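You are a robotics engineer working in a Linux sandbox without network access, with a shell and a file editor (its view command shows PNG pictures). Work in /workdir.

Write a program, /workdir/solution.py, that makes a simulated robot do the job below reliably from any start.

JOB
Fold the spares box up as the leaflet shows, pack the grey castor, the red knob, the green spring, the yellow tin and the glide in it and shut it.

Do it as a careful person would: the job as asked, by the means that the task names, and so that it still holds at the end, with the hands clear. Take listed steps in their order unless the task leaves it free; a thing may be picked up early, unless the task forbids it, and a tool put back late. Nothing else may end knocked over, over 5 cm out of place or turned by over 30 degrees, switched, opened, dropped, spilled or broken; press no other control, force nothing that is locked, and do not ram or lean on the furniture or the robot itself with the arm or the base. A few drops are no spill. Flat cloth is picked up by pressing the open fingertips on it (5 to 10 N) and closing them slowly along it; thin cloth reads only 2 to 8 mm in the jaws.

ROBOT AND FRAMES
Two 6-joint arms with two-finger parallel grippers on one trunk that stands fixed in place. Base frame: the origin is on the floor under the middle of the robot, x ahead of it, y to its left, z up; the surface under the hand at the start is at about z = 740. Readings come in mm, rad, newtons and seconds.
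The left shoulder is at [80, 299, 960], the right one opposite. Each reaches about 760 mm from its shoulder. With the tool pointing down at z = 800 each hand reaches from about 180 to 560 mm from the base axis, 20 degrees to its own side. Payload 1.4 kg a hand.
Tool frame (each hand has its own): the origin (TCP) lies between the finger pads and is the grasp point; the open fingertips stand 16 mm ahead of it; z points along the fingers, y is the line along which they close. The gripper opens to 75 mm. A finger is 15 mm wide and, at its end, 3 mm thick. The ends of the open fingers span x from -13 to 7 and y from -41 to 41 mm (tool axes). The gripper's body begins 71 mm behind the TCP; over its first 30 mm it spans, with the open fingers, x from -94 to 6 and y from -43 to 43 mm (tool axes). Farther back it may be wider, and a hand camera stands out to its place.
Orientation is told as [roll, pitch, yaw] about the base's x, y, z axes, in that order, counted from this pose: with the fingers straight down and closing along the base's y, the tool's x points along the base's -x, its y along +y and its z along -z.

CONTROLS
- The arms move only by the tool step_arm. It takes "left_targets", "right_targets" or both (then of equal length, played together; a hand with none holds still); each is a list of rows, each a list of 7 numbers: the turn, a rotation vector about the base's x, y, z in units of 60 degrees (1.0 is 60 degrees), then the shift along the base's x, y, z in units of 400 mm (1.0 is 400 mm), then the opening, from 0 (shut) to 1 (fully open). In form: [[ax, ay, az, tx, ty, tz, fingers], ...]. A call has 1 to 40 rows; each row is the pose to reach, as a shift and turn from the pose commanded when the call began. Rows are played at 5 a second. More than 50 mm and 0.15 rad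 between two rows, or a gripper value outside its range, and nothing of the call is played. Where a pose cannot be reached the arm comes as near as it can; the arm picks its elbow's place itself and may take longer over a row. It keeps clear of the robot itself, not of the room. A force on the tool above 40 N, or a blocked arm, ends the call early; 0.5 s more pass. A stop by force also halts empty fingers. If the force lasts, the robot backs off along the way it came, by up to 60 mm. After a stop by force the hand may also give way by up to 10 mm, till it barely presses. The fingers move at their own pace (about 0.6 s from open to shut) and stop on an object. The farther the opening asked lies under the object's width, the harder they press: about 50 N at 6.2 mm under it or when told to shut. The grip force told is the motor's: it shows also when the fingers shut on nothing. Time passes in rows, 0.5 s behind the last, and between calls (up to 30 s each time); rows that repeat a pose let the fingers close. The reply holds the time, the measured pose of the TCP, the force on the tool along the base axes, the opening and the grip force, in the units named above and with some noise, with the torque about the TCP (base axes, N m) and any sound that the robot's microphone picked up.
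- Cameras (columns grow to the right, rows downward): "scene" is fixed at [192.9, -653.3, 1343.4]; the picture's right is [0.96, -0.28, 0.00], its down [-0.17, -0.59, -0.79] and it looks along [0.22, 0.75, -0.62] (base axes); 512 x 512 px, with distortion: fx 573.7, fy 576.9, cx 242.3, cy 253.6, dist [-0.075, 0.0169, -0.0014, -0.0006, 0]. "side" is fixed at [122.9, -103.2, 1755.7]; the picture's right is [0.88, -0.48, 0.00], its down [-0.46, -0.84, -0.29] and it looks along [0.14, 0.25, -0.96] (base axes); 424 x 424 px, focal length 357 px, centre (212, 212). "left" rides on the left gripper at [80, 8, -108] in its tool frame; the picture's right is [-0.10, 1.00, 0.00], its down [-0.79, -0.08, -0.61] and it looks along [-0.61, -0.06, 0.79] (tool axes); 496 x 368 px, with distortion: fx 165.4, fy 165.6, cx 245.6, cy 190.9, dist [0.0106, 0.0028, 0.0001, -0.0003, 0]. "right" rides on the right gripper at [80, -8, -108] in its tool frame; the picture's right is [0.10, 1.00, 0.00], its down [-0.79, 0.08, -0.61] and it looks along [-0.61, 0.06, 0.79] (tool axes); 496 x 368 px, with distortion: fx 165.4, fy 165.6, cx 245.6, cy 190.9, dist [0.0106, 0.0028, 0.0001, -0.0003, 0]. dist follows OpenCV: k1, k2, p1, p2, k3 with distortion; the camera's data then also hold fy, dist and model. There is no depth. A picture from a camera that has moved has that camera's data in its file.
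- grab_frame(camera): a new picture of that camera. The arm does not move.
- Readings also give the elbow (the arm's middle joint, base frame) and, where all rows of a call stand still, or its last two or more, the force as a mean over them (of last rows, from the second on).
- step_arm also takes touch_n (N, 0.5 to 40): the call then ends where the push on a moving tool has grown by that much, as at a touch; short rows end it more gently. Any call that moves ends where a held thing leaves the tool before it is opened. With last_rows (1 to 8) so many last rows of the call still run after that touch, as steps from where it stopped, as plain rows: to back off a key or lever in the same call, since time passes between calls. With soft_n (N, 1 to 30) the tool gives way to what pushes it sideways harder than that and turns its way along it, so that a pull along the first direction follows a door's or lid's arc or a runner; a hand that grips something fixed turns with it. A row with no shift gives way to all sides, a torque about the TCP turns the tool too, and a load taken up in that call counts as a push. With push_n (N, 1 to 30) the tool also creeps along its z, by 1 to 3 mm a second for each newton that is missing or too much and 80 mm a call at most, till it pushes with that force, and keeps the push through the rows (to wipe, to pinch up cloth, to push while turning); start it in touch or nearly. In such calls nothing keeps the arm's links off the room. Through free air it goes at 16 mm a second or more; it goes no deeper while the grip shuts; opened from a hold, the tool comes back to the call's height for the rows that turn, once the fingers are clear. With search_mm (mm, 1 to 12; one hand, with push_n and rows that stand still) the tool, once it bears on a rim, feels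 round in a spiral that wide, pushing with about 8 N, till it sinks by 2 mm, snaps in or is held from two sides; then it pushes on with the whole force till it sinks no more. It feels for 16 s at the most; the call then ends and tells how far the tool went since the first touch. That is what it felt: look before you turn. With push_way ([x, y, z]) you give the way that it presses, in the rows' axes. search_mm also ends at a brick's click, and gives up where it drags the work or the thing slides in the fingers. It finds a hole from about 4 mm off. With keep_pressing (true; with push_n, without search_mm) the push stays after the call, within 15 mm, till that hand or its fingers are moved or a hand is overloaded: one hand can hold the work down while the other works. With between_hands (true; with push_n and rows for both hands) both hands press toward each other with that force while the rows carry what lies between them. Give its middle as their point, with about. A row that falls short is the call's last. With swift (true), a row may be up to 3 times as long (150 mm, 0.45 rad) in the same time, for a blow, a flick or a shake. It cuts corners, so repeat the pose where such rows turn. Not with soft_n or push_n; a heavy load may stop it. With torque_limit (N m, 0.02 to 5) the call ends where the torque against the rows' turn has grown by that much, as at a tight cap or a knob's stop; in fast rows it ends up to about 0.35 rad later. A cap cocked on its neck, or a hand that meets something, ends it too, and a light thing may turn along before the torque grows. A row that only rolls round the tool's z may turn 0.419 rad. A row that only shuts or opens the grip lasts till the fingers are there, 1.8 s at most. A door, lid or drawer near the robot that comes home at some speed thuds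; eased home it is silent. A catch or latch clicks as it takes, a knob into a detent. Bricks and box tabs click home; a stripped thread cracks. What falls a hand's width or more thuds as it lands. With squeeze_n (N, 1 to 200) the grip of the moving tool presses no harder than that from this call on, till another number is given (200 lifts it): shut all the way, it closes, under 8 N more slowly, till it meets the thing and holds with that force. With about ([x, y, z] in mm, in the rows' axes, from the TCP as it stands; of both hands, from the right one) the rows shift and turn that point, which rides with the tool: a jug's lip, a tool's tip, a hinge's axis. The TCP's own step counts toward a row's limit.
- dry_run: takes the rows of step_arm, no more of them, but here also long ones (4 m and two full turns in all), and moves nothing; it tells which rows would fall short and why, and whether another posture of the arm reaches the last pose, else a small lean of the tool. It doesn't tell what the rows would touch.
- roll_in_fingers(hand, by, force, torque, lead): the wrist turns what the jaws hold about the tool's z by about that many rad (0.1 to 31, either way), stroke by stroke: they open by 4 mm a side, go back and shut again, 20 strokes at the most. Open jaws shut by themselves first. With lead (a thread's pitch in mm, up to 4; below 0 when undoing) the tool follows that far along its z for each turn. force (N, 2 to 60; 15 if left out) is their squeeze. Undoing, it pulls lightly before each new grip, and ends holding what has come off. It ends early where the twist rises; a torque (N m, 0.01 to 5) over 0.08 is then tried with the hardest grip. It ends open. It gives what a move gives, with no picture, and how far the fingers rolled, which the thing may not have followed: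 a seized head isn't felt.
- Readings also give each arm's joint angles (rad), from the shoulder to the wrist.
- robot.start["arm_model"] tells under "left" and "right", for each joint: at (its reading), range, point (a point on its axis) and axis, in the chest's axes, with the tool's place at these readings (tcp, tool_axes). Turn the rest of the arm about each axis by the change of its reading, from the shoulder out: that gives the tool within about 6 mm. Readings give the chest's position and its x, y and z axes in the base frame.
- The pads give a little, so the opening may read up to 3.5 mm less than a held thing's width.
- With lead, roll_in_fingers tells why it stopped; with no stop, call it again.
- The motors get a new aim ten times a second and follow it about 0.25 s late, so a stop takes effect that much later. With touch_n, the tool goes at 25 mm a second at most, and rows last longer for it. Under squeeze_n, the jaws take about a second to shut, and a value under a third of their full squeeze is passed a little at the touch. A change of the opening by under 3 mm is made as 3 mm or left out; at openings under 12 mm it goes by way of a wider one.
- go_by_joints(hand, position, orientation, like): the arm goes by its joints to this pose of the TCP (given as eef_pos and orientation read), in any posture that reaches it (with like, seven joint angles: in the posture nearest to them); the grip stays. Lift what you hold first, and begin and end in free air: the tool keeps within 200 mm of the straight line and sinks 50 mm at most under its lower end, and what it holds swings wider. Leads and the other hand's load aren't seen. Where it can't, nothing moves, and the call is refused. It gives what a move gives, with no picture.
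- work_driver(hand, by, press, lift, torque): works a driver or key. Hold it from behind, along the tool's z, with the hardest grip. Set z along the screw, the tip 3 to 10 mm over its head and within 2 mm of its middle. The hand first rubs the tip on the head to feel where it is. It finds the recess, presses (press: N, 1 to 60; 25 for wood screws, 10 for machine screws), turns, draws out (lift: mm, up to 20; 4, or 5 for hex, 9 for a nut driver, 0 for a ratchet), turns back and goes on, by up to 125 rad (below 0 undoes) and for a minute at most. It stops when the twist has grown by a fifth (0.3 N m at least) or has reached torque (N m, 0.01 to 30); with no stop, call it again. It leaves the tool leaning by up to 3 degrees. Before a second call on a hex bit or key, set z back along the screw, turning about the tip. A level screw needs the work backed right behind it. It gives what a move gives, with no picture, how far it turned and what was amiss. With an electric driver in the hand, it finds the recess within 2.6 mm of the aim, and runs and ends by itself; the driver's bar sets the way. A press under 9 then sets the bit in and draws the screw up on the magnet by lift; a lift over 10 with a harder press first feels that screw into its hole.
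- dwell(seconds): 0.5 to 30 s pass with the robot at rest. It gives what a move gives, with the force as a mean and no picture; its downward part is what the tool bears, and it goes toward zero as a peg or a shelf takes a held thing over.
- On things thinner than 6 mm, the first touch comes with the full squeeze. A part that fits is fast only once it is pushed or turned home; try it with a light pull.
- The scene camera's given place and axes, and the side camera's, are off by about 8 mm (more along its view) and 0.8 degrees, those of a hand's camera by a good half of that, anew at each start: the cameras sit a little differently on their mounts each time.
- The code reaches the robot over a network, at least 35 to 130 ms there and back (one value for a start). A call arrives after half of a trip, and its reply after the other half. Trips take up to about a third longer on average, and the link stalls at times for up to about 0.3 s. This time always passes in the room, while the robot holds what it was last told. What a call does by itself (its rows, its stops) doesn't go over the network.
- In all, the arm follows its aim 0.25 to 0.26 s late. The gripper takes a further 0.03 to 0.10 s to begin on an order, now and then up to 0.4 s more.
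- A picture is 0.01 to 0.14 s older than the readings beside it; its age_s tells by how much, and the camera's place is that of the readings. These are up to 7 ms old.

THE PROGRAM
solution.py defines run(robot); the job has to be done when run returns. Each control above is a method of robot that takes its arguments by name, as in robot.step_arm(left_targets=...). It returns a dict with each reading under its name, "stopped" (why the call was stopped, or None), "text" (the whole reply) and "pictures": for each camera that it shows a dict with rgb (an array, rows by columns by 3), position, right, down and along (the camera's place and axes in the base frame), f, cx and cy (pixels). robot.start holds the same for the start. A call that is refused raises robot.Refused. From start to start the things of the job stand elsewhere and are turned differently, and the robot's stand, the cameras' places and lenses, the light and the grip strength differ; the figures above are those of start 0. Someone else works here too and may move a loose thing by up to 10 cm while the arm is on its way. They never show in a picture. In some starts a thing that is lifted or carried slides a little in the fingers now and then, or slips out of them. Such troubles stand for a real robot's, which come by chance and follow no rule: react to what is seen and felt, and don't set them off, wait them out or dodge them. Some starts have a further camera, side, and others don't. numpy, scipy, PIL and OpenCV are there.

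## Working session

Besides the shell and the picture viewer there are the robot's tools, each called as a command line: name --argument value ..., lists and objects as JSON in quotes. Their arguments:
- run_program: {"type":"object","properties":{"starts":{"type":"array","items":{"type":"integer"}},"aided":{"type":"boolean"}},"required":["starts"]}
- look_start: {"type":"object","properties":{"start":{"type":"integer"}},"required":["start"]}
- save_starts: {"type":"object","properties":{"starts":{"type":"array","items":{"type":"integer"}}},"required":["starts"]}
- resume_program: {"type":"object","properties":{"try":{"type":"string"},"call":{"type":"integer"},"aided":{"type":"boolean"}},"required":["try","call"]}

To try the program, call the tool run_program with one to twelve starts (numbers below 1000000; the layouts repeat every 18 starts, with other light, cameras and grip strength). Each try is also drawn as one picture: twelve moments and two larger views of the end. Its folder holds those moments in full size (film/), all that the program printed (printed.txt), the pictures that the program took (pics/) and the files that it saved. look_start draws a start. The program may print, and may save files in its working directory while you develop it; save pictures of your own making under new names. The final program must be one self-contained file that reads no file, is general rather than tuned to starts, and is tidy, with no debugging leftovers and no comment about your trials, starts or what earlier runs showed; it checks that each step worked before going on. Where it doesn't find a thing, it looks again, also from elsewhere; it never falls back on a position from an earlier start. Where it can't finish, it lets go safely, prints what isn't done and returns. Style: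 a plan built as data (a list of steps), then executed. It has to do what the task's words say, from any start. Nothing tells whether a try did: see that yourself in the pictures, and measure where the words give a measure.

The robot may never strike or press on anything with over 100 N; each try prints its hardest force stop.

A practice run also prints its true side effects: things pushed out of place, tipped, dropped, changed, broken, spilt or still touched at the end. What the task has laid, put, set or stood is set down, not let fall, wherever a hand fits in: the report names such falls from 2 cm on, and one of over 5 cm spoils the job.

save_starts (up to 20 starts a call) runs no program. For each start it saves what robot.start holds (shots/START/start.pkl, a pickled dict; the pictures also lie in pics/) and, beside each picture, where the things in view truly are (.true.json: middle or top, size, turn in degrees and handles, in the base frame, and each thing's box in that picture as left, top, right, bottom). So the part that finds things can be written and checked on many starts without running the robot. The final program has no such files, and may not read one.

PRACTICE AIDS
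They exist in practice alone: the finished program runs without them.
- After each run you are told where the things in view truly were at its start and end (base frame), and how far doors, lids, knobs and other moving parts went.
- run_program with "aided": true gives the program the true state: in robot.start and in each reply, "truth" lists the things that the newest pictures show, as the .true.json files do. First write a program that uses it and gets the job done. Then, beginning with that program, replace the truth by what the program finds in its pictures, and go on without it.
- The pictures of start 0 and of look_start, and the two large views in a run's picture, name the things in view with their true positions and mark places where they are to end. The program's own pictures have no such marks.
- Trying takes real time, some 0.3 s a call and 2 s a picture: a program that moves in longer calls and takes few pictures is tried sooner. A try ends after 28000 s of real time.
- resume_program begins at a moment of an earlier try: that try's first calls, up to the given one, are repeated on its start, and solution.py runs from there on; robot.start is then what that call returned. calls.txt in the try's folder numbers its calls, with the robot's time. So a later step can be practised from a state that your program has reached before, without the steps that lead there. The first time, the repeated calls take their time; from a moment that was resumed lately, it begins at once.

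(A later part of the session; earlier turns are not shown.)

```bash
cd /workdir; cat tmp/t138.py; echo ------; cat tmp/t113.py; echo ------; cat dev/harness.py; echo -----; cat tmp/pic.py; echo ----; cat tmp/synth.py
```

```text
import sys;sys.path.insert(0,'/workdir/tmp')
from pic import *
J=Dev.resume(None,'078_start138',639);J.echo='only'
print(J.believed())
name='glide';sp=J.spares[name];arm=J.arms[0]
taking=J.taking(name);arm,grasp,setting=J.plan_carry(name,taking,J.setting(name,*J.places_in_box(name,5,5)),1.2)
*_,down,grip,lift=taking.moves(arm,grasp)
arm.plan=lift.pose;arm.q=arm.joints(arm.plan);arm.width=arm.opening=10;arm.load,arm.bulk=down,26.
option=J.chosen(setting,arms=[arm])[1]
legs=J.route(arm,setting.moves(arm,option)[0].pose,0)
B=inverse(J.belief.box());fr=panel_frames(J.belief.folds())
body=np.vstack([p for p,_ in sp.pieces])
for leg in legs:
    print('leg',len(leg))
    for q in leg:
        T=arm.foot(arm.calibration)@chain(1,q)[2];pts=apply(B@T@inverse(down.pose)@sp.pose,body)
        d={n:card_distance(pts,n,f).min() for n,f in fr.items()};n=min(d,key=d.get)
        c=J.clearances(arm,q[None],10)[0]
        if d[n]<70: print(I(apply(B@T,TIP)),n,round(d[n]),np.round(c,1))
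print(I(edge_points(fr).max(0)))
------
import sys;sys.path.insert(0,'/workdir/tmp')
from g3 import *
J=replay('075_start113');J.seek=lambda *a:0;J.survey();J.quiet=False
print(J.believed())
J.belief.expect_folds(dict.fromkeys(SIDES,90)|dict.fromkeys(EARS,87)|{'top':8,'inner':5},3)
base=copy.deepcopy(J.belief)
old=[dict(zip(FRONT, (front, *bends))) for front in range(0, 60, 8) for bends in ((8, 5), (22, 8), (36, 14), (46, 32), (68, 32), (55, 64))]
def lens(c):
    p=picture(J.run,c);arm=[a for a in J.arms if a.name==p['cam']][0];arm.width=0;J.queue=[c];return J.picture(arm)
for doubts in (old,old+[dict.fromkeys(FRONT,90)]):
  for pair in ((279,282),(301,304),(323,326)):
    J.belief=copy.deepcopy(base)
    for a in J.arms: a.calibration=J.belief.x[Belief.ARM[a.name]]
    J.view_box=lambda creases:[lens(c) for c in pair]
    J.views=lambda v:[lens(c) for c in pair]
    try: J.inspect([doubts])
    except Trouble as e: print(e)
    print(pair,J.rolled())
------
import sys; sys.path.insert(0,'/workdir/src')
import pickle,glob,time,os,traceback
from h_job import *
np.set_printoptions(precision=1,suppress=True,linewidth=160)
def draw(lens,frames,scale=2):
    im=cv2.resize(np.clip(lens.image[...,::-1],0,255).astype('u1'),None,fx=scale,fy=scale,interpolation=cv2.INTER_CUBIC)
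    P=edge_points(frames);P=P[P[:,2]>20];P=P[cast(frames,P/P[:,2:])>P[:,2]-1]
    for u in (lens.pixels(P) if len(P) else []): cv2.circle(im,tuple(np.clip(np.round((u+.5)*scale-.5),-9999,9999).astype(int)),1,(255,0,0),-1)
    return im
SHORT=lambda k:k[11:].replace('left ','L').replace('right ','R').replace(' wall','').replace('wall ','').replace('lid ','').replace('front ear','fe').replace('back ear','be')
I=lambda v:np.round(v).astype(int)
yaw_of=lambda T:np.degrees(np.arctan2(T[1,0],T[0,0]))
class DevMixin:
    calls=0;truth={};verbose=True;now=0;echo=False;quiet=False;watch=None;seen={}
    def log(s,*a):
        if s.quiet: return
        t=' '.join(map(str,(s.calls,*a)))
        if s.echo: print(t)
        if s.echo!='only':
            with open('log.txt','a') as f: f.write(t+'\n')
    def call(s,control,**kw):
        r=getattr(s.robot,control)(**kw);s.calls+=1
        if 'truth' in r and control=='grab_frame':
            s.truth=dict(s.truth,**{t['name']:t for t in r['truth']})
        if control!='grab_frame':
            s.truth={}
            extra=[l for l in r['text'].split('\n') if l and not l.startswith(('time_s','left_','right_','chest','left joints allow','right joints allow','stops so far'))]
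            if extra or r['stopped']: s.log('!!',str(r['stopped'])[:90],*([str(extra)[:230]] if not r['stopped'] else [(a,I(r[a+'_force']),np.round(r[a+'_joint angles'],2).tolist()) for a in ('left','right') if a in r['stopped']]))
            s.now=r['time_s']
        return r
    def picture(s,arm):
        aim=arm.aim;lens=super().picture(arm);lens.n=s.calls
        if arm.aim is not aim: s.log('  settle',arm.name,I((arm.aim-aim)[:3,3]),'%.3f'%gap(aim,arm.aim)[1])
        return lens
    def adopt(s,lenses,share,belief,poses,least=0.45):
        x0=s.belief.x.copy();ok=super().adopt(lenses,share,belief,poses,least)
        for lens in lenses:
            V=inverse(lens.pose)@s.belief.box()
            cv2.imwrite(f'v{lens.n:03d}.jpg',draw(lens,{k:V@T for k,T in panel_frames(s.belief.folds()).items()}))
        s.log('  fit',ok,[l.n for l in lenses],'%.2f'%share,'d',(s.belief.x-x0)[:3]*[1,1,57.3]);return ok
    def chosen(s,stroke,hold=None,arms=None):
        t=time.time();c,ch=s.choose(stroke,hold,arms)
        s.log('choose',stroke.moves.__qualname__.split('.')[1],round(c,2),*((ch[0].name,ch[1],ch[2]) if ch else ()),f'{time.time()-t:.1f}s')
        if ch is None: raise NoRoom('no room for the hands')
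        return ch
    def plan_carry(s,name,*a):
        t=time.time();c=super().plan_carry(name,*a);s.log('plan_carry',name,c[0].name,c[1],len(c[2].options),f'{time.time()-t:.1f}s');return c
    def route(s,arm,goal,opening):
        t=time.time();r=super().route(arm,goal,opening);t=time.time()-t
        if t>2.5 or r is None or getattr(s,'routes',0): s.log('route',arm.name,r and [(len(l),*I(chain(arm.side,l[-1])[2][:3,3]).tolist()) for l in r],f'{t:.1f}s')
        return r
    def drive(s,*a,**k):
        n=s.calls;r=super().drive(*a,**k);s.log('  drive',round(a[3][0]),'->',round(r),'of',round(a[3][-1]),s.calls-n,'calls');return r
    def telling_views(s,arm,creases):
        t=time.time();r=super().telling_views(arm,creases);T=inverse(s.belief.box())@r[0];s.log('  view',arm.name,len(r),I(T[:3,3]),round(yaw_of(T@rigid(DOWN))),f'{time.time()-t:.1f}s');return r
    def effort(s,strokes,goal,without=()):
        c=super().effort(strokes,goal,without);s.efforts.append('%.0f,%.0f,%.0f:%.1f%s'%(*goal*[1,1,57.3],c,'*'*len(without)));return c
    def make_room(s,strokes,easy):
        s.efforts=[];t=time.time()
        try: super().make_room(strokes,easy)
        finally: s.log('room',len(s.efforts),*(s.efforts if len(s.efforts)<7 else s.efforts[:3]+s.efforts[-3:]),f'{time.time()-t:.0f}s')
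    def pick(s,names,strokes,easy):
        s.efforts=[];t=time.time();n=super().pick(names,strokes,easy);s.log('pick',n,*s.efforts[:4],f'{time.time()-t:.0f}s');return n
    def shift_box(s,way):
        s.log('shift',*[I(w*[1,1,57.3]) for w in way]);super().shift_box(way)
    def slide(s,way):
        s.log('slide');super().slide(way)
    def set_aside(s,name,*a):
        s.log('aside',name);super().set_aside(name,*a)
    def sight(s,arm,name):
        match=Spare.match;sc=[]
        def spy(sp,lens,*a,**k):
            r=match(sp,lens,*a,**k);sc.append('%.2f'%r[0]);cv2.imwrite(f's{lens.n:03d}.jpg',np.clip(lens.image[...,::-1],0,255).astype('u1'));return r
        Spare.match=spy
        try: d=super().sight(arm,name)
        finally: Spare.match=match;s.log('  score',*sc)
        s.log('  sight',name,'%.1f'%d,s.spare_error(name));return d
    def see_packed(s,arm,name):
        match=Spare.match;sc=[]
        def spy(sp,lens,*a,**k):
            r=match(sp,lens,*a,**k);sc.append('%.2f'%r[0]);cv2.imwrite(f's{lens.n:03d}.jpg',np.clip(lens.image[...,::-1],0,255).astype('u1'));return r
        Spare.match=spy
        try: super().see_packed(arm,name)
        finally: Spare.match=match;s.log('  inbox',name,*sc,s.spare_error(name))
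    def spare_error(s,name):
        t=s.truth.get(name+' wheels' if 'castor' in name else name);b=s.truth.get('spares box');p=s.spares[name].pose
        if p is None: return 'none'
        o=f'{I(p[:2,3])}/{yaw_of(p):.0f}'
        if t: o+=f" true {I(t['centre'])}"
        if name in s.truth: o+=f"/{(s.truth[name]['yaw']+90):.0f} tilt {s.truth[name]['tilt']}"
        return o
    def inspect(s,guesses=()):
        try: return super().inspect(guesses)
        finally: s.log('B',s.believed());s.log('T',s.true('scene',*['side']*('side' in s.robot.start['pictures'])) if s.aided else '')
    def turn_ear(s,*a):
        super().turn_ear(*a);s.log('B',s.believed());s.log('T',s.true('scene',*['side']*('side' in s.robot.start['pictures']),'left','right') if s.aided else '')
    def check_load(s,arm,name):
        s.log('  load',arm.width);super().check_load(arm,name)
    @property
    def aided(s): return 'truth' in s.robot.start
    def true(s,*cams):
        for c in cams*s.aided: s.call('grab_frame',camera=c)
        T=dict(s.truth);b=T.get('spares box',{})
        for side in ('left','right'):
            e=T.get(f'spares box {side} front ear',T.get(f'spares box {side} back ear'))
            if b and e and f'spares box {side} side' not in T:
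                p=spin(2,-rad(b['yaw']))@(np.array(e['centre'])-b['centre'])
                if abs(e['now'])<5: T[f'spares box {side} side~']={'now':np.degrees(np.arctan2(p[2],abs(p[0])-96.6))}
        return ' '.join(map(str,[*I(b.get('centre',[0,0])[:2]),b.get('yaw'),*(['tilt',b['tilt']] if b.get('tilt') else []),*[f"{SHORT(k)}={t['now']:.0f}" for k,t in sorted(T.items()) if k.startswith('spares') and 'now' in t and abs(t['now'])>=.8]]))
    def believed(s):
        x=s.belief.x;return f'{x[0]:.0f} {x[1]:.0f} {np.degrees(x[2]):.1f} '+' '.join(sorted(f"{SHORT('spares box '+k)}={v:.0f}" for k,v in s.belief.folds().items() if abs(v)>1.8))
    def note(s,what,arm):
        B=s.belief.box()
        s.log(what,I(apply(inverse(B)@arm.pose(),arm.at)),'plan',I(apply(inverse(B)@arm.plan,arm.at)),'w%.1f'%arm.width,I(B[:3,:3].T@arm.push[:3]),'F',I(-B[:3,:3].T@arm.force),s.true(arm.name,'scene') if what[0]=='*' else s.true('scene') if what[0]=='#' else '')
    def save(s):
        d={k:v for k,v in s.__dict__.items() if k!='robot'};pickle.dump(d,open(f'state{s.calls}.pkl','wb'))
    @classmethod
    def resume(cls,robot,run,call):
        s=cls.__new__(cls);s.__dict__=pickle.load(open(glob.glob(f'/workdir/runs/{run}*/state{call}.pkl')[0],'rb'));s.robot=robot;[(a.__dict__.setdefault('mishaps',[]),a.__dict__.setdefault('settled',np.inf)) for a in s.arms];s.belief.__dict__.setdefault('tips',{n:([],[]) for n in Belief.ARM});return s
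    def work(s,first=None,last=99,tries=99,limit=999,stop=(0,1)):
        t0=time.time()
        for k in range(getattr(s,'step',0) if first is None else first,min(last+1,len(PLAN))):
            step=PLAN[k];s.step=k;s.save();s.log('=====',k,step.what,'t=%.0f'%s.now,'real=%.0f'%(time.time()-t0))
            for _ in range(min(tries,step.tries)):
                try:
                    if getattr(s,step.action.__name__)(*step.arguments): break
                except Exception as e:
                    s.log('TROUBLE' if isinstance(e,Trouble) else 'CRASH',str(e)[:70],[f'{x.name}:{x.lineno}' for x in traceback.extract_tb(e.__traceback__)][1:6])
                    try: s.recover()
                    except Exception as e: s.log('TROUBLE again',e,[f'{x.name}:{x.lineno}' for x in traceback.extract_tb(e.__traceback__)][1:6])
                if time.time()-t0>limit*60: break
            else:
                s.log('FAILED');print('failed at',k,step.what)
                if k in stop: break
            if time.time()-t0>limit*60: s.log('TIMEUP');print('time up at',k);break
            if k==0:
                for n in s.spares: s.log(n,s.spare_error(n))
        s.step=k+1;s.save();s.let_go();s.log('END','t=%.0f'%s.now,'real=%.0f'%(time.time()-t0),'cpu=%.0f'%time.process_time(),s.true('scene'))
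class Dev(DevMixin,Job): pass
class Fake:
    """offline robot: goes where it is told"""
    class Refused(Exception): pass
    def __init__(s):
        s.start={'pictures':pickle.load(open('/workdir/shots/0/start.pkl','rb'))['pictures']}
        for n,side in (('left',1),('right',-1)):
            s.start.update({n+'_orientation':[0,0,0],n+'_eef_pos':[300,320*side,946],n+'_force':[0,0,0],n+'_width':75})
class Trace:
    """plays a few moves at a time and logs both hands"""
    every=1;tracing=False;cam='scene'
    def follow(s,arm,moves,holder=None):
        if not s.tracing: return super().follow(arm,moves,holder)
        for k in range(0,len(moves),s.every):
            super().follow(arm,moves[k:k+s.every],holder);s.play(**getattr(s,'opts',{}))
            B=s.belief.box();tip=lambda a:apply(inverse(B)@a.pose(),a.at);bead=lambda a:apply(a.foot(a.calibration),arm_beads(a.side,a.bent_joints()+a.calibration[:6],a.width))
            m=moves[k:k+s.every][-1];o=s.other(arm)
            s.log([round(v) for v in m.folds.values()],I(tip(arm)),I(tip(arm)-apply(inverse(B)@arm.plan,arm.at)),'w%.0f'%arm.width,'F',I(-B[:3,:3].T@arm.force),I(B[:3,:3].T@arm.push[:3]),*(('H',I(tip(o)),I(-B[:3,:3].T@o.force),'g%.0f'%arm_gap(bead(arm),bead(o)[None])[0]) if o.push.any() else ()),s.true(s.cam if s.cam else arm.name).replace('.0',''))
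class TDev(Trace,Dev): pass
def brief(f):
    def g(robot):
        try: f(robot)
        except Exception as e:
            print('EXC',repr(e)[:200],[f'{x.name}:{x.lineno}' for x in traceback.extract_tb(e.__traceback__)][1:9])
    return g
-----
import sys;sys.path.insert(0,'/workdir/dev')
from harness import *
import json
from PIL import Image
def picture(run,call):
    d=glob.glob(f'/workdir/runs/{run}*')[0]
    grabs=[int(l.split()[0]) for l in open(d+'/calls.txt') if 'grab_frame' in l]
    fs=sorted(glob.glob(d+'/pics/*.png'),key=lambda f:int(os.path.basename(f).split('_')[0]));fs=[f for f in fs if not os.path.basename(f).startswith('000')]
    assert len(fs)==len(grabs),(len(fs),len(grabs))
    f=fs[grabs.index(call)];p=json.load(open(f[:-3]+'json'));p['rgb']=np.array(Image.open(f))[...,:3];p['cam']=f.split('_')[-1][:-4];return p
def state(run,call):
    d=glob.glob(f'/workdir/runs/{run}*')[0]
    ns=sorted(int(os.path.basename(f)[5:-4]) for f in glob.glob(d+'/state*.pkl'));n=max([k for k in ns if k<=call and k>0] or [ns[1]])
    J=Dev.resume(None,run,n);J.echo='only';return J
def lens_of(J,run,call):
    p=picture(run,call);arm=[a for a in J.arms if a.name==p['cam']][0]
    lens=Lens(p,J.gains[arm],arm);arm.told=lens.pose@inverse(MOUNT[arm.name]);arm.push=np.zeros(6);lens.bent=arm.bent_joints();lens.pose=J.belief.camera(lens,J.belief.x)
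    lens.hide(J.shapes(arm,arm.joints(arm.pose()),75)[0],RADII,SHELF);lens.n=call
    return lens
----
import sys; sys.path.insert(0,'/workdir/tmp')
from offall import *
def world(seed):
    r=np.random.default_rng(seed)
    while True:
        box=np.array([r.uniform(320,500),r.uniform(-170,60),rad(r.uniform(-28,28))])
        if r.random()<0.17: box=np.array([box[0]-50,box[1]+110,box[2]-np.pi])
        o=apply(flat_pose(*box),edge_points(panel_frames({})))
        if o[:,0].min()<95 or o[:,0].max()>655: continue
        gapw=r.choice([r.uniform(2,25),r.uniform(25,110)]);ly,la=o[:,1].mean()+r.uniform(-110,100),rad(r.normal(0,6))
        for lx in range(500,780,3):
            leaf=flat_pose(lx,ly,la)
            if solid_distance(o,moved(LEAFLET,leaf)).min()>gapw: break
        else: continue
        if o[:,0].min()>lx-330+40 and 0: continue
        sp=make_spares();first=max(o[:,0].min()+20,215);out={}
        for k,n in enumerate(sp):
            for _ in range(400):
                x=first+r.uniform(0,50) if k==0 else r.uniform(first,min(first+420,690))
                y=o[:,1].min()-r.uniform(-150,170) if k<3 else o[:,1].max()+r.uniform(-30,200)
                sp[n].pose=flat_pose(x,y,r.uniform(-3.14,3.14));p=sp[n].pose[:3,3]
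                loc=apply(inverse(flat_pose(*box)),p)
                d=min(card_distance(loc,m,f) for m,f in panel_frames({}).items())
                if 32<d<190 and sp[n].distance(o).min()>8 and abs(y)<470 and np.hypot(x-60,abs(y)-300)<640 and solid_distance(p[None]+[0,0,10],moved(LEAFLET,leaf)).min()>50 and all(np.linalg.norm(p-q[:3,3])>78 for q in out.values()): out[n]=sp[n].pose;break
        if len(out)==5: return dict(box=box,leaflet=leaf,spares=out)
class S(O):
    def flap_is_in(s,arm,lid): return True
    def find_again(s): s.handled=None
if __name__=='__main__':
    for i in range(*map(int,sys.argv[1].split(':'))):
        J=S(Fake());J.world=w=world(i);t=time.time()
        print('#####',i,I(w['box']*[1,1,57.3]),I(w['leaflet'][:2,3]),*[I(p[:2,3]) for p in w['spares'].values()],flush=True)
        J.work(stop=range(14));print('cpu',i,round(time.time()-t),flush=True)
```

```bash
cd /workdir; sed -n 120,269p src/c_sight.py; ls runs | tail -30
```

```text
            & (warmth(outer) < np.minimum(warmth(inner) - 0.12, 0.08)))
    score = good * np.minimum(here, 45) * np.exp(-0.7 * (k / span) ** 2)
    best = score.argmax(1)
    a, b, c = (fall[np.arange(len(pixels)), best + j] for j in range(3))
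    return k[best] + np.clip(0.5 * (a - c) / np.minimum(a - 2 * b + c, -1e-6), -0.5, 0.5), score.max(1) > 0


def find_fingertip(grey, pixel, r=14):
    """The pixel of the dark fingertip near this one, if it stands against an even background."""
    u, v = pixel.astype(int)
    patch = grey[v - r:v + r + 8, u - r:u + r + 1]
    light, dark = np.median(patch[:r // 2]), np.percentile(patch[-8:], 15)
    if light < 1.5 * dark + 10:
        return None
    count, labels = cv2.connectedComponents((patch < (light + dark) / 2).astype(np.uint8))
    finger = (labels == np.bincount(labels[-1], minlength=count)[1:].argmax() + 1).astype(np.uint8)
    top = np.flatnonzero(finger.any(1))[0]
    near = cv2.dilate(finger, np.ones((5, 5)))
    ring = (cv2.dilate(near, np.ones((5, 5))) > near)[:top + 8]
    core = cv2.erode(finger, np.ones((3, 3)))[top + 4:top + 9] > 0
    if not 4 < top < len(patch) - 9 or not core.any():
        return None
    around = patch[:top + 8][ring]
    light = np.median(around)
    if around.std() > 0.08 * light:
        return None
    cover = np.clip((light - patch) / (light - np.median(patch[top + 4:top + 9][core])), 0, 1) * near
    widths = cover.sum(1)
    row = np.interp(2.0, np.maximum.accumulate(widths[:top + 6]), np.arange(top + 6))
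    middles = cover @ np.arange(2 * r + 1) / np.maximum(widths, 1e-6)
    return np.array([u - r + np.interp(row + np.arange(2, 6), np.arange(len(patch)), middles).mean(), v - r + row])


def slopes(function, x, index):
    """Jacobian of a function with respect to some entries of x."""
    value = function(x)
    J = np.zeros((len(value), len(x)))
    for i in index:
        J[:, i] = (function(x + 1e-5 * (np.arange(len(x)) == i)) - value) / 1e-5
    return J


class Belief:
    """Kalman filter for the box's place, its creases, both arms' calibration and one picture's jitter."""

    PLACE = np.arange(3)
    FOLDS = np.arange(3, 3 + len(CREASES))
    ARM = {'left': FOLDS[-1] + 1 + np.arange(18), 'right': FOLDS[-1] + 19 + np.arange(18)}
    JITTER = FOLDS[-1] + 37 + np.arange(6)

    def __init__(self):
        self.x = np.zeros(self.JITTER[-1] + 1)
        self.P = np.eye(len(self.x)) * 0.2 ** 2
        self.tips = {name: ([], []) for name in self.ARM}
        for side, index in zip((1, -1), self.ARM.values()):
            self.expect(index, [0, -0.011, 0.012] + [0] * 9 + [2, 0, -2, 0, -0.014, 0],
                        [0.01, 0.012, 0.015, 0.04, 0.03, 0.05, 4, 4, 5] + [0.008] * 3 + [3, 4, 4, 0.008, 0.008, 0.003])
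            (points, axes, tool), tie = chain(side, np.array([0, 0.3, 1.5, 1.3, 1.57, 0])), np.eye(len(self.x))
            # the wrist's errors turn the tool about the TCP, so they come with a shift of the foot
            tie[np.ix_(index[12:15], index[3:6])] = np.cross(axes, points - tool[:3, 3])[3:].T
            self.P = tie @ self.P @ tie.T

    def box(self, x=None):
        return flat_pose(*(self.x if x is None else x)[self.PLACE])

    def folds(self, x=None):
        return dict(zip(CREASES, (self.x if x is None else x)[self.FOLDS]))

    def expect(self, index, value, deviation):
        self.x[index] = value
        self.P[index, :] = self.P[:, index] = 0
        self.P[index, index] = np.square(deviation)

    def expect_folds(self, folds, deviation):
        self.expect(self.FOLDS[[CREASES.index(name) for name in folds]], list(folds.values()), deviation)

    def loosen(self, mm):
        """Allow for the box having been nudged, and its bent creases with it."""
        bent = self.FOLDS[abs(self.x[self.FOLDS]) > 3]
        self.P[self.PLACE, self.PLACE] += np.square([mm, mm, mm / 120])
        self.P[bent, bent] = np.maximum(self.P[bent, bent], min(0.4 * mm, 4) ** 2)

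    def camera(self, lens, x):
        arm, calibration = lens.arm, x[self.ARM[lens.arm.name]]
        return arm.pose(calibration, lens.bent) @ MOUNT[arm.name] @ nudge(calibration[6:12]) @ nudge(x[self.JITTER])

    def see_fingertips(self, lens):
        """Correct a camera's mount by the open fingertips, where an earlier picture shows them alike."""
        index = self.ARM[lens.arm.name][6:12]
        for tip, sightings in zip(OPEN_TIPS, self.tips[lens.arm.name]):
            def pixel(x):
                return lens.pixels(apply(inverse(MOUNT[lens.arm.name] @ nudge(x[index])), tip))

            seen = find_fingertip(lens.image.mean(2), pixel(0 * self.x))
            if seen is None:
                continue
            sightings.append(seen)
            J, error = slopes(pixel, self.x, index), seen - pixel(self.x)
            S = J @ self.P @ J.T + 0.25 * np.eye(2)
            if error @ np.linalg.solve(S, error) < 14 and any(np.linalg.norm(seen - old) < 1 for old in sightings[:-1]):
                gain = self.P @ J.T @ np.linalg.inv(S)
                self.x, self.P = self.x + gain @ error, self.P - gain @ S @ gain.T

    def see_card(self, lens):
        """Fit the card's outline to a picture; returns the share of it that was found, and the camera's pose."""
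        self.expect(self.JITTER, 0, [0.7] * 3 + [0.002] * 3)
        x, C, W, share = self.x.copy(), self.P, np.linalg.inv(self.P), 0.8

        def view(x):
            return inverse(self.camera(lens, x)) @ self.box(x)

        for round_ in range(7):
            V, frames = view(x), panel_frames(self.folds(x))
            index, pixels, normals = silhouette(lens, {name: V @ T for name, T in frames.items()})
            if len(index) < 8:
                break

            def across(V, points):
                return np.sum(lens.pixels(apply(V, points)) * normals, 1)

            points = edge_points(frames, index)
            J = (slopes(lambda x: across(view(x), points), x, np.r_[self.PLACE, self.ARM[lens.arm.name], self.JITTER])
                 + slopes(lambda x: across(V, edge_points(panel_frames(self.folds(x)), index)), x, self.FOLDS))
            doubt = np.maximum(np.sum(J @ self.P * J, 1) * 0.36 ** round_, np.sum(J @ C * J, 1))
            span = np.clip(2.5 * np.sqrt(doubt), 3, 28)
            offset, found = find_edges(lens.image, pixels, normals, span)
            J, offset, span, change = J[found], offset[found], span[found], np.zeros(len(x))
            for k in (2, 3, 5):
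                scale = np.maximum(span / k, 0.6)
                weight = 0.2 / scale ** 2 / (1 + ((offset - J @ change) / scale) ** 2) ** 1.5
                H = W + J.T @ (J * weight[:, None])
                change = np.linalg.solve(H, J.T @ (weight * offset) - W @ (x - self.x))
            x, C = x + change, np.linalg.inv(H)
            tolerance = np.maximum(1.2, 1.8 * lens.focal[0] / apply(V, points[found])[:, 2])
            share = (np.sum(abs(offset - J @ change) < tolerance) + 8) / (len(index) + 10)
        self.x, self.P, pose = x, (C + C.T) / 2, self.camera(lens, x)
        self.x[self.JITTER] = 0
        return share, pose

    def fitted(self, lenses):
        """Fit a copy to these pictures, loosened if that helps; returns the share found, the copy and the poses."""
        fits = []
        for slack in (0, 8):
            belief = copy.deepcopy(self)
            belief.loosen(slack)
            shares, poses = zip(*map(belief.see_card, lenses))
            fits.append(((np.mean(shares) + min(shares)) / 2 - slack / 120, belief, poses))
            if fits[-1][0] > 0.75:
                break
        return max(fits, key=lambda fit: fit[0])
074_start93
074_start95
074_start96
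074_start99
075_start108
075_start110
075_start112
075_start113
075_start114
075_start115
075_start116
075_start119
075_start121
075_start122
075_start123
075_start125
076_start84
077_start84
078_start127
078_start129
078_start131
078_start132
078_start134
078_start135
078_start136
078_start137
078_start138
078_start139
078_start140
078_start142
```

```bash
cd /workdir/tmp; export OMP_NUM_THREADS=1 OPENBLAS_NUM_THREADS=1; cp -r ../src /tmp/src_bak11; python3 t138.py; grep -n "" ../runs/078_start132/log.txt | sed -n '/shut the lid/,$p' | cut -c1-220 | head -90
```

```text
404 -53 -0.7 Lbe=91 Lfe=91 Lside=90 Lwing=92 Rbe=87 Rfe=86 Rside=90 Rwing=89 back=39 flap=59 front=90 inner=90 lid=9 top=89
639 plan_carry glide left [ 0. 20.] 56 0.1s
639 choose setting 1.87 left [ 0. 20.  1.] None 0.0s
leg 2
leg 10
[126 305 171] right wing 51 [ 9.2  7.9 13.  47.7 23.8 60.6]
[115 282 181] right wing 41 [ 8.8  7.5 14.3 51.3 24.1 59.4]
[103 259 192] flap 35 [ 8.4  5.2 15.7 54.7 24.4 58.2]
[ 90 238 202] flap 16 [ 8.1  1.4 17.2 58.  24.6 57.2]
[ 76 219 211] flap 5 [ 7.7 -0.1 18.8 61.2 24.9 56.1]
[ 60 200 221] flap 14 [ 7.3  1.5 20.4 64.4 25.1 54.3]
[ 44 183 230] flap 24 [ 6.9  3.4 22.1 67.4 25.3 51.4]
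leg 9
[ 39 158 216] flap 21 [ 7.5  3.2 21.7 62.8 25.1 49.4]
[ 32 134 202] flap 42 [ 8.1  5.9 21.3 58.1 24.9 46.5]
[ 24 110 188] right wing 64 [ 8.6  9.9 21.  53.4 24.7 42.5]
[-22  16 129] left back ear 69 [10.9 11.3 11.9 33.8 23.6 28.2]
[-38  -7 114] left side 53 [11.4  9.8  8.9 28.8 23.3 25.7]
[-55 -29  99] left side 30 [12.   5.3  6.6 23.8 23.  23.6]
[ 98 214 185]
545:701 ===== 13 shut the lid t=1438 real=2208
546:701 room 1 404,-14,7:0.7 0s
547:701 choose swinging_lid 0.74 left [  0. -90. -42.   0.] [  0. -71. -90.   0.  32.] 0.1s
548:703   fit True [703] 0.94 d [0. 0. 0.]
549:704 hold [ -5 -73  59] plan [  0 -71  61] w0.0 [  0   0 -11] F [  1   2 -13] 
550:707   fit True [707] 0.57 d [-0.4 -4.1 -0.2]
551:709 choose tucking 0.36 right [ 0.  0.  0. 42.] None 0.1s
552:712 #steer [50] [-1 28 99] plan [ 0 31 95] w72.2 [ 0 -2 -2] F [ 3 -2 -4] 401 -14 7.0 back=90 Lbe=90 Lwing=89 lid=51 flap=58 Rbe=90 Rwing=91 top=90
553:714 #steer [58] [-1 25 93] plan [ 0 24 89] w72.2 [ 0 -2 -3] F [ 5 -4 -4] 401 -14 7.0 back=90 Lbe=90 Lwing=89 lid=56 flap=58 Rbe=90 Rwing=91 top=90
554:716 #steer [58] [-1 25 90] plan [ 0 24 89] w72.2 [ 0 -2 -3] F [ 2 -2 -6] 401 -15 7.0 back=90 Lbe=90 Lwing=89 lid=59 flap=58 Rbe=90 Rwing=91 top=90
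555:718 #steer [58] [-1 25 90] plan [ 0 24 89] w72.2 [ 0 -3 -3] F [ 2 -3 -4] 401 -15 7.0 back=90 front=90 inner=89 Lbe=90 lid=59 flap=58 Rbe=90 top=90
556:718 steer [59, 58] [  0 -73 118] plan [  0 -72 118] w0.0 [0 0 0] F [-1  0 -2] 
557:720 #steer [58] [-2 23 89] plan [ 0 24 89] w72.2 [ 0 -4 -3] F [-3 -2 -4] 401 -16 7.0 back=90 front=90 inner=89 Lbe=90 lid=60 flap=76 Rbe=90 top=90
558:720 steer [59, 80] [  0 -66 109] plan [  0 -65 109] w0.0 [ 0  3 -1] F [ 1  4 -2] 
559:722 #steer [58] [-2 23 89] plan [ 0 24 89] w72.2 [ 0 -6 -3] F [ 1 -5 -4] 401 -16 7.0 back=90 front=90 inner=89 Lbe=90 lid=60 flap=101 Rbe=90 top=90
560:722 steer [59, 100] [ -2 -57 102] plan [  0 -58 103] w0.0 [ 0  5 -2] F [ 2  4 -2] 
561:724 #steer [58] [-2 23 88] plan [ 0 24 89] w72.2 [ 0 -7 -3] F [ 2 -6 -4] 401 -16 7.0 back=90 front=90 inner=89 Lbe=90 lid=60 flap=121 Rbe=90 top=90
562:724 steer [59, 114] [ -3 -49  98] plan [  0 -52 101] w0.0 [ 0  6 -2] F [-1  4 -3] 
563:726 #steer [58] [-2 23 89] plan [ 0 24 89] w72.2 [ 0 -7 -3] F [ 1 -6 -4] 401 -16 7.0 back=90 front=90 inner=89 Lbe=90 lid=60 flap=121 Rbe=90 top=90
564:726 steer [59, 114] [ -3 -49  97] plan [  0 -52 101] w0.0 [ 0  6 -2] F [ 0  5 -2] 
565:728 #steer [58] [-2 23 88] plan [ 0 24 89] w72.2 [ 0 -7 -3] F [ 3 -6 -3] 401 -16 7.0 back=90 front=90 inner=89 Lbe=90 lid=60 flap=121 Rbe=90 top=90
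566:728 steer [59, 114] [ -3 -49  97] plan [  0 -52 101] w0.0 [ 0  6 -2] F [ 0  4 -2] 
567:730 #steer [69] [-5 10 76] plan [ 0 17 79] w72.2 [ 0 -9 -8] F [ 1 -6 -5] 399 -22 6.0 back=90 front=90 inner=89 Lbe=90 Lfe=90 lid=74 flap=134 top=90
568:730 steer [69, 114] [ -7 -55  67] plan [  0 -59  78] w0.0 [ 0  8 -3] F [ 4  2 -2] 
569:732 #steer [76] [-5  8 68] plan [ 0 13 72] w71.8 [ 0 -8 -9] F [ 2 -8 -5] 399 -22 6.0 back=90 front=90 inner=89 Lbe=90 Lfe=90 lid=80 flap=128 top=90
570:732 steer [76, 114] [ -7 -59  51] plan [  0 -61  61] w0.0 [ 0  8 -2] F [-1  4  0] 
571:734 #steer [82] [-4  8 67] plan [ 0 10 66] w72.2 [ 0 -1 -9] F [  1  -4 -10] 399 -22 6.0 back=90 front=90 inner=89 Lbe=90 lid=81 flap=127 Rbe=90 top=90
572:736 #steer [82] [-4  8 66] plan [ 0 10 66] w72.2 [ 0 -1 -9] F [  1  -3 -10] 399 -22 6.0 back=90 front=90 inner=89 Lbe=90 lid=81 flap=127 Rbe=90 top=90
573:736   view right 70 [-80 -80 206] 135 0.5s
574:740 #steer [92] [-5  7 66] plan [ 0  7 54] w71.8 [  0   0 -12] F [  3  -6 -18] 399 -23 6.0 back=90 Lbe=90 Lwing=89 Lside=90 lid=81 flap=128 Rbe=90 Rwing=91
575:742 #steer [92] [-5  6 66] plan [ 0  7 54] w72.2 [  0   0 -14] F [  0  -4 -19] 399 -23 6.0 back=90 Lbe=90 Lwing=89 Lside=90 lid=81 flap=129 Rbe=90 Rwing=91
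576:744 #steer [92] [-5  6 66] plan [ 0  7 54] w72.2 [  0   0 -16] F [  0  -4 -21] 399 -23 6.0 back=90 Lbe=90 Lwing=89 Lside=90 lid=82 flap=130 Rbe=90 Rwing=91
577:746   view left 169 [-160    0  136] -90 0.9s
578:749   view right 107 [   0 -160  206] 0 0.6s
579:751   fit False [748, 751] 0.58 d [0. 0. 0.]
580:763   fit True [754, 755, 758, 759, 762, 763] 0.90 d [-39.8  37.6   3.3]
581:763 B 364 19 10.1 Lbe=91 Lfe=91 Lside=91 Lwing=90 Rbe=86 Rfe=87 Rside=90 Rwing=94 back=15 flap=57 front=90 inner=90 lid=28 top=90
582:765 T 361 20 10.0 back=12 front=90 inner=89 Lwing=89 lid=32 flap=57 Rbe=83 Rwing=91 top=90
583:765 shift [364  19  10] [405 -55   0]
584:765 choose dragging 0.43 right [ 1. 35. -1.  0.] None 0.0s
585:768   fit True [768] 0.89 d [-0.  0. -0.]
586:772 *dragged [-96 -35  33] plan [-96 -35  34] w2.0 [0 0 0] F [-2 -4 -2] 401 -52 1.0 back=12 front=90 inner=90 Lbe=88 Lside=91 Rbe=83 Rside=89 top=90
587:774   fit True [774] 0.93 d [-0.8  2.9  0.8]
588:774 room 8 364,19,10:inf 405,-15,0:inf 405,-15,7:inf 405,25,7:inf 405,-55,0:2.5 404,-52,1:2.7 30s
589:774 choose swinging_lid 0.77 left [  0. -90. -42.   0.] [  0. -71. -90.   0.  32.] 0.1s
590:777   fit True [777] 0.97 d [0.4 0.3 0.1]
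591:778 hold [ -4 -73  59] plan [  0 -71  61] w0.0 [  0   0 -11] F [  1   2 -12] 
592:781   fit True [781] 0.56 d [-0.5 -3.3 -0.1]
593:783 choose tucking 0.35 right [ 0.  0.  0. 42.] None 0.1s
594:786 #steer [50] [-2 30 92] plan [ 0 31 95] w71.8 [ 0 -2 -2] F [-3 -1  1] 400 -114 1.0 back=52 inner=90 Lbe=88 Lwing=86 lid=64 flap=58 Rbe=87 Rwing=91 top=89
595:788 #steer [58] [-1 24 90] plan [ 0 24 89] w71.8 [ 0 -2 -3] F [ 5 -5 -3] 401 -119 1.0 back=52 inner=90 Lbe=88 Lwing=86 lid=65 flap=58 Rbe=87 Rwing=91 top=89
596:790 #steer [58] [-1 24 90] plan [ 0 24 89] w71.8 [ 0 -2 -3] F [ 4 -3 -4] 401 -119 1.0 back=52 inner=90 Lbe=88 Lwing=86 lid=65 flap=58 Rbe=87 Rwing=91 top=89
597:792 #steer [58] [-1 23 89] plan [ 0 24 89] w71.8 [ 0 -2 -3] F [ 4 -3 -2] 401 -120 0.0 back=52 front=90 inner=90 Lbe=88 lid=65 flap=58 Rbe=87 top=89
598:792 steer [60, 56] [  0 -72 118] plan [  0 -73 116] w0.0 [0 0 0] F [ 0  0 -1] 
599:794 #steer [58] [-2 19 90] plan [ 0 24 89] w71.8 [ 0 -4 -3] F [ 2 -2 -2] 401 -124 1.0 back=53 inner=90 Lbe=88 Lwing=86 lid=65 flap=58 Rbe=87 top=89
600:794 steer [60, 80] [ -3 -61 106] plan [  0 -66 107] w0.0 [ 0  3 -1] F [-2  1 -1] 
601:796 #steer [58] [-3 16 90] plan [ 0 24 89] w71.8 [ 0 -6 -3] F [-1 -1 -2] 400 -127 1.0 back=54 Lbe=88 Lwing=86 lid=63 flap=58 Rbe=87 Rwing=91 top=89
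602:796 steer [60, 100] [ -4 -50  99] plan [  0 -59 102] w0.0 [ 0  5 -2] F [-1  1 -1] 
603:798 #steer [58] [-3 14 90] plan [ 0 24 89] w71.8 [ 0 -7 -3] F [ 5 -4 -3] 400 -130 1.0 back=53 Lbe=88 Lwing=86 lid=63 flap=65 Rbe=87 Rwing=91 top=89
604:798 steer [60, 114] [ -5 -43  98] plan [  0 -53  99] w0.0 [ 0  6 -2] F [ 2  1 -2] 
605:800 #steer [58] [-3 14 90] plan [ 0 24 89] w71.8 [ 0 -7 -3] F [ 2 -3 -1] 400 -130 1.0 back=53 Lbe=88 Lwing=86 lid=63 flap=65 Rbe=87 Rwing=91 top=89
606:800 steer [60, 114] [ -5 -43  98] plan [  0 -53  99] w0.0 [ 0  6 -2] F [ 0  1 -2] 
607:802 #steer [58] [-3 14 90] plan [ 0 24 89] w71.8 [ 0 -7 -3] F [ 2 -3 -2] 400 -130 1.0 back=53 Lbe=88 Lwing=86 lid=63 flap=65 Rbe=87 Rwing=91 top=89
608:802 steer [60, 114] [ -5 -43  98] plan [  0 -53  99] w0.0 [ 0  6 -2] F [ 0  1 -2] 
609:804 #steer [69] [-11   4  70] plan [ 0 17 79] w71.8 [ 0 -9 -7] F [ 3 -3 -2] 401 -161 3.0 back=37 Lbe=88 Lwing=86 Lside=89 lid=73 flap=91 Rbe=85 Rwing=91
610:804 steer [69, 114] [ -5 -46  79] plan [  0 -59  78] w0.0 [ 0  8 -3] F [ 0  1 -2] 
611:806 #steer [76] [-11   5  61] plan [ 0 13 72] w71.8 [ 0 -8 -8] F [ 4 -6 -3] 401 -162 4.0 back=36 Lbe=88 Lwing=86 Lside=89 lid=77 flap=102 Rbe=85 Rwing=91
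612:806 steer [76, 114] [ -5 -47  65] plan [  0 -61  61] w0.0 [ 0  8 -2] F [ 0  0 -3] 
613:808 #steer [82] [-12  24  36] plan [ 0 10 66] w71.8 [ 0 -1 -8] F [ 2 -3 -1] 401 -163 3.0 back=33 front=90 inner=90 Lbe=88 lid=60 flap=73 Rbe=84 top=89
614:810 #steer [82] [-12  24  36] plan [ 0 10 66] w71.8 [ 0 -1 -8] F [ 2 -3 -1] 401 -163 3.0 back=33 front=90 inner=90 Lbe=88 lid=60 flap=73 Rbe=84 top=89
615:810   view right 72 [-160  -80  136] 90 0.3s
616:814 #steer [92] [-15  34  14] plan [ 0  7 54] w71.8 [  0   0 -11] F [ 6 -6 -2] 400 -164 3.0 back=36 Lbe=88 Lwing=86 Lside=89 lid=58 flap=73 Rbe=85 Rwing=91
617:816 #steer [92] [-15  34  14] plan [ 0  7 54] w71.8 [  0   0 -11] F [ 3 -3 -2] 400 -164 3.0 back=36 Lbe=88 Lwing=86 Lside=89 lid=58 flap=73 Rbe=85 Rwing=91
618:818 #steer [92] [-15  34  14] plan [ 0  7 54] w71.8 [  0   0 -11] F [ 3 -5 -1] 400 -164 3.0 back=36 Lbe=88 Lwing=86 Lside=89 lid=58 flap=73 Rbe=85 Rwing=91
619:820   view left 146 [-160    0  136] -90 0.6s
620:823   view right 123 [  0 -80 136] 0 0.6s
621:825   fit False [822, 825] 0.18 d [0. 0. 0.]
622:837   fit False [828, 829, 832, 833, 836, 837] 0.13 d [0. 0. 0.]
623:837 B 404 -55 0.8 Lbe=91 Lfe=91 Lside=92 Lwing=90 Rbe=86 Rfe=87 Rside=90 Rwing=93 back=88 flap=85 front=89 inner=90 lid=92 top=90
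624:839 T 408 -160 -5.0 front=90 inner=90 Lbe=88 Lwing=89 Lside=89 lid=32 flap=70 top=89
625:839 TROUBLE the box does not look as it should ['close_up:150', 'check:32', 'inspect:93', 'inspect:334']
626:846   view right 122 [  0 -80 136] 0 0.6s
627:849   view left 145 [-160    0  136] -90 0.6s
628:852   fit False [848, 852] 0.28 d [0. 0. 0.]
629:860   fit False [855, 856, 859, 860] 0.26 d [0. 0. 0.]
630:860 B 404 -55 0.8 Lbe=91 Lfe=91 Lside=92 Lwing=90 Rbe=86 Rfe=87 Rside=90 Rwing=93 back=88 flap=85 front=89 inner=90 lid=92 top=90
631:862 T 450 -194 8.0 front=90 inner=90 Lbe=88 Lfe=90 Lwing=89 Lside=89 flap=71 top=89
632:862 TROUBLE again the box does not look as it should ['recover:193', 'check:32', 'inspect:93', 'inspect:334']
633:862 choose holding 0.04 right [  0. -45.  90.   0.   0.] None 0.0s
634:865   fit False [865] 0.13 d [0. 0. 0.]
```

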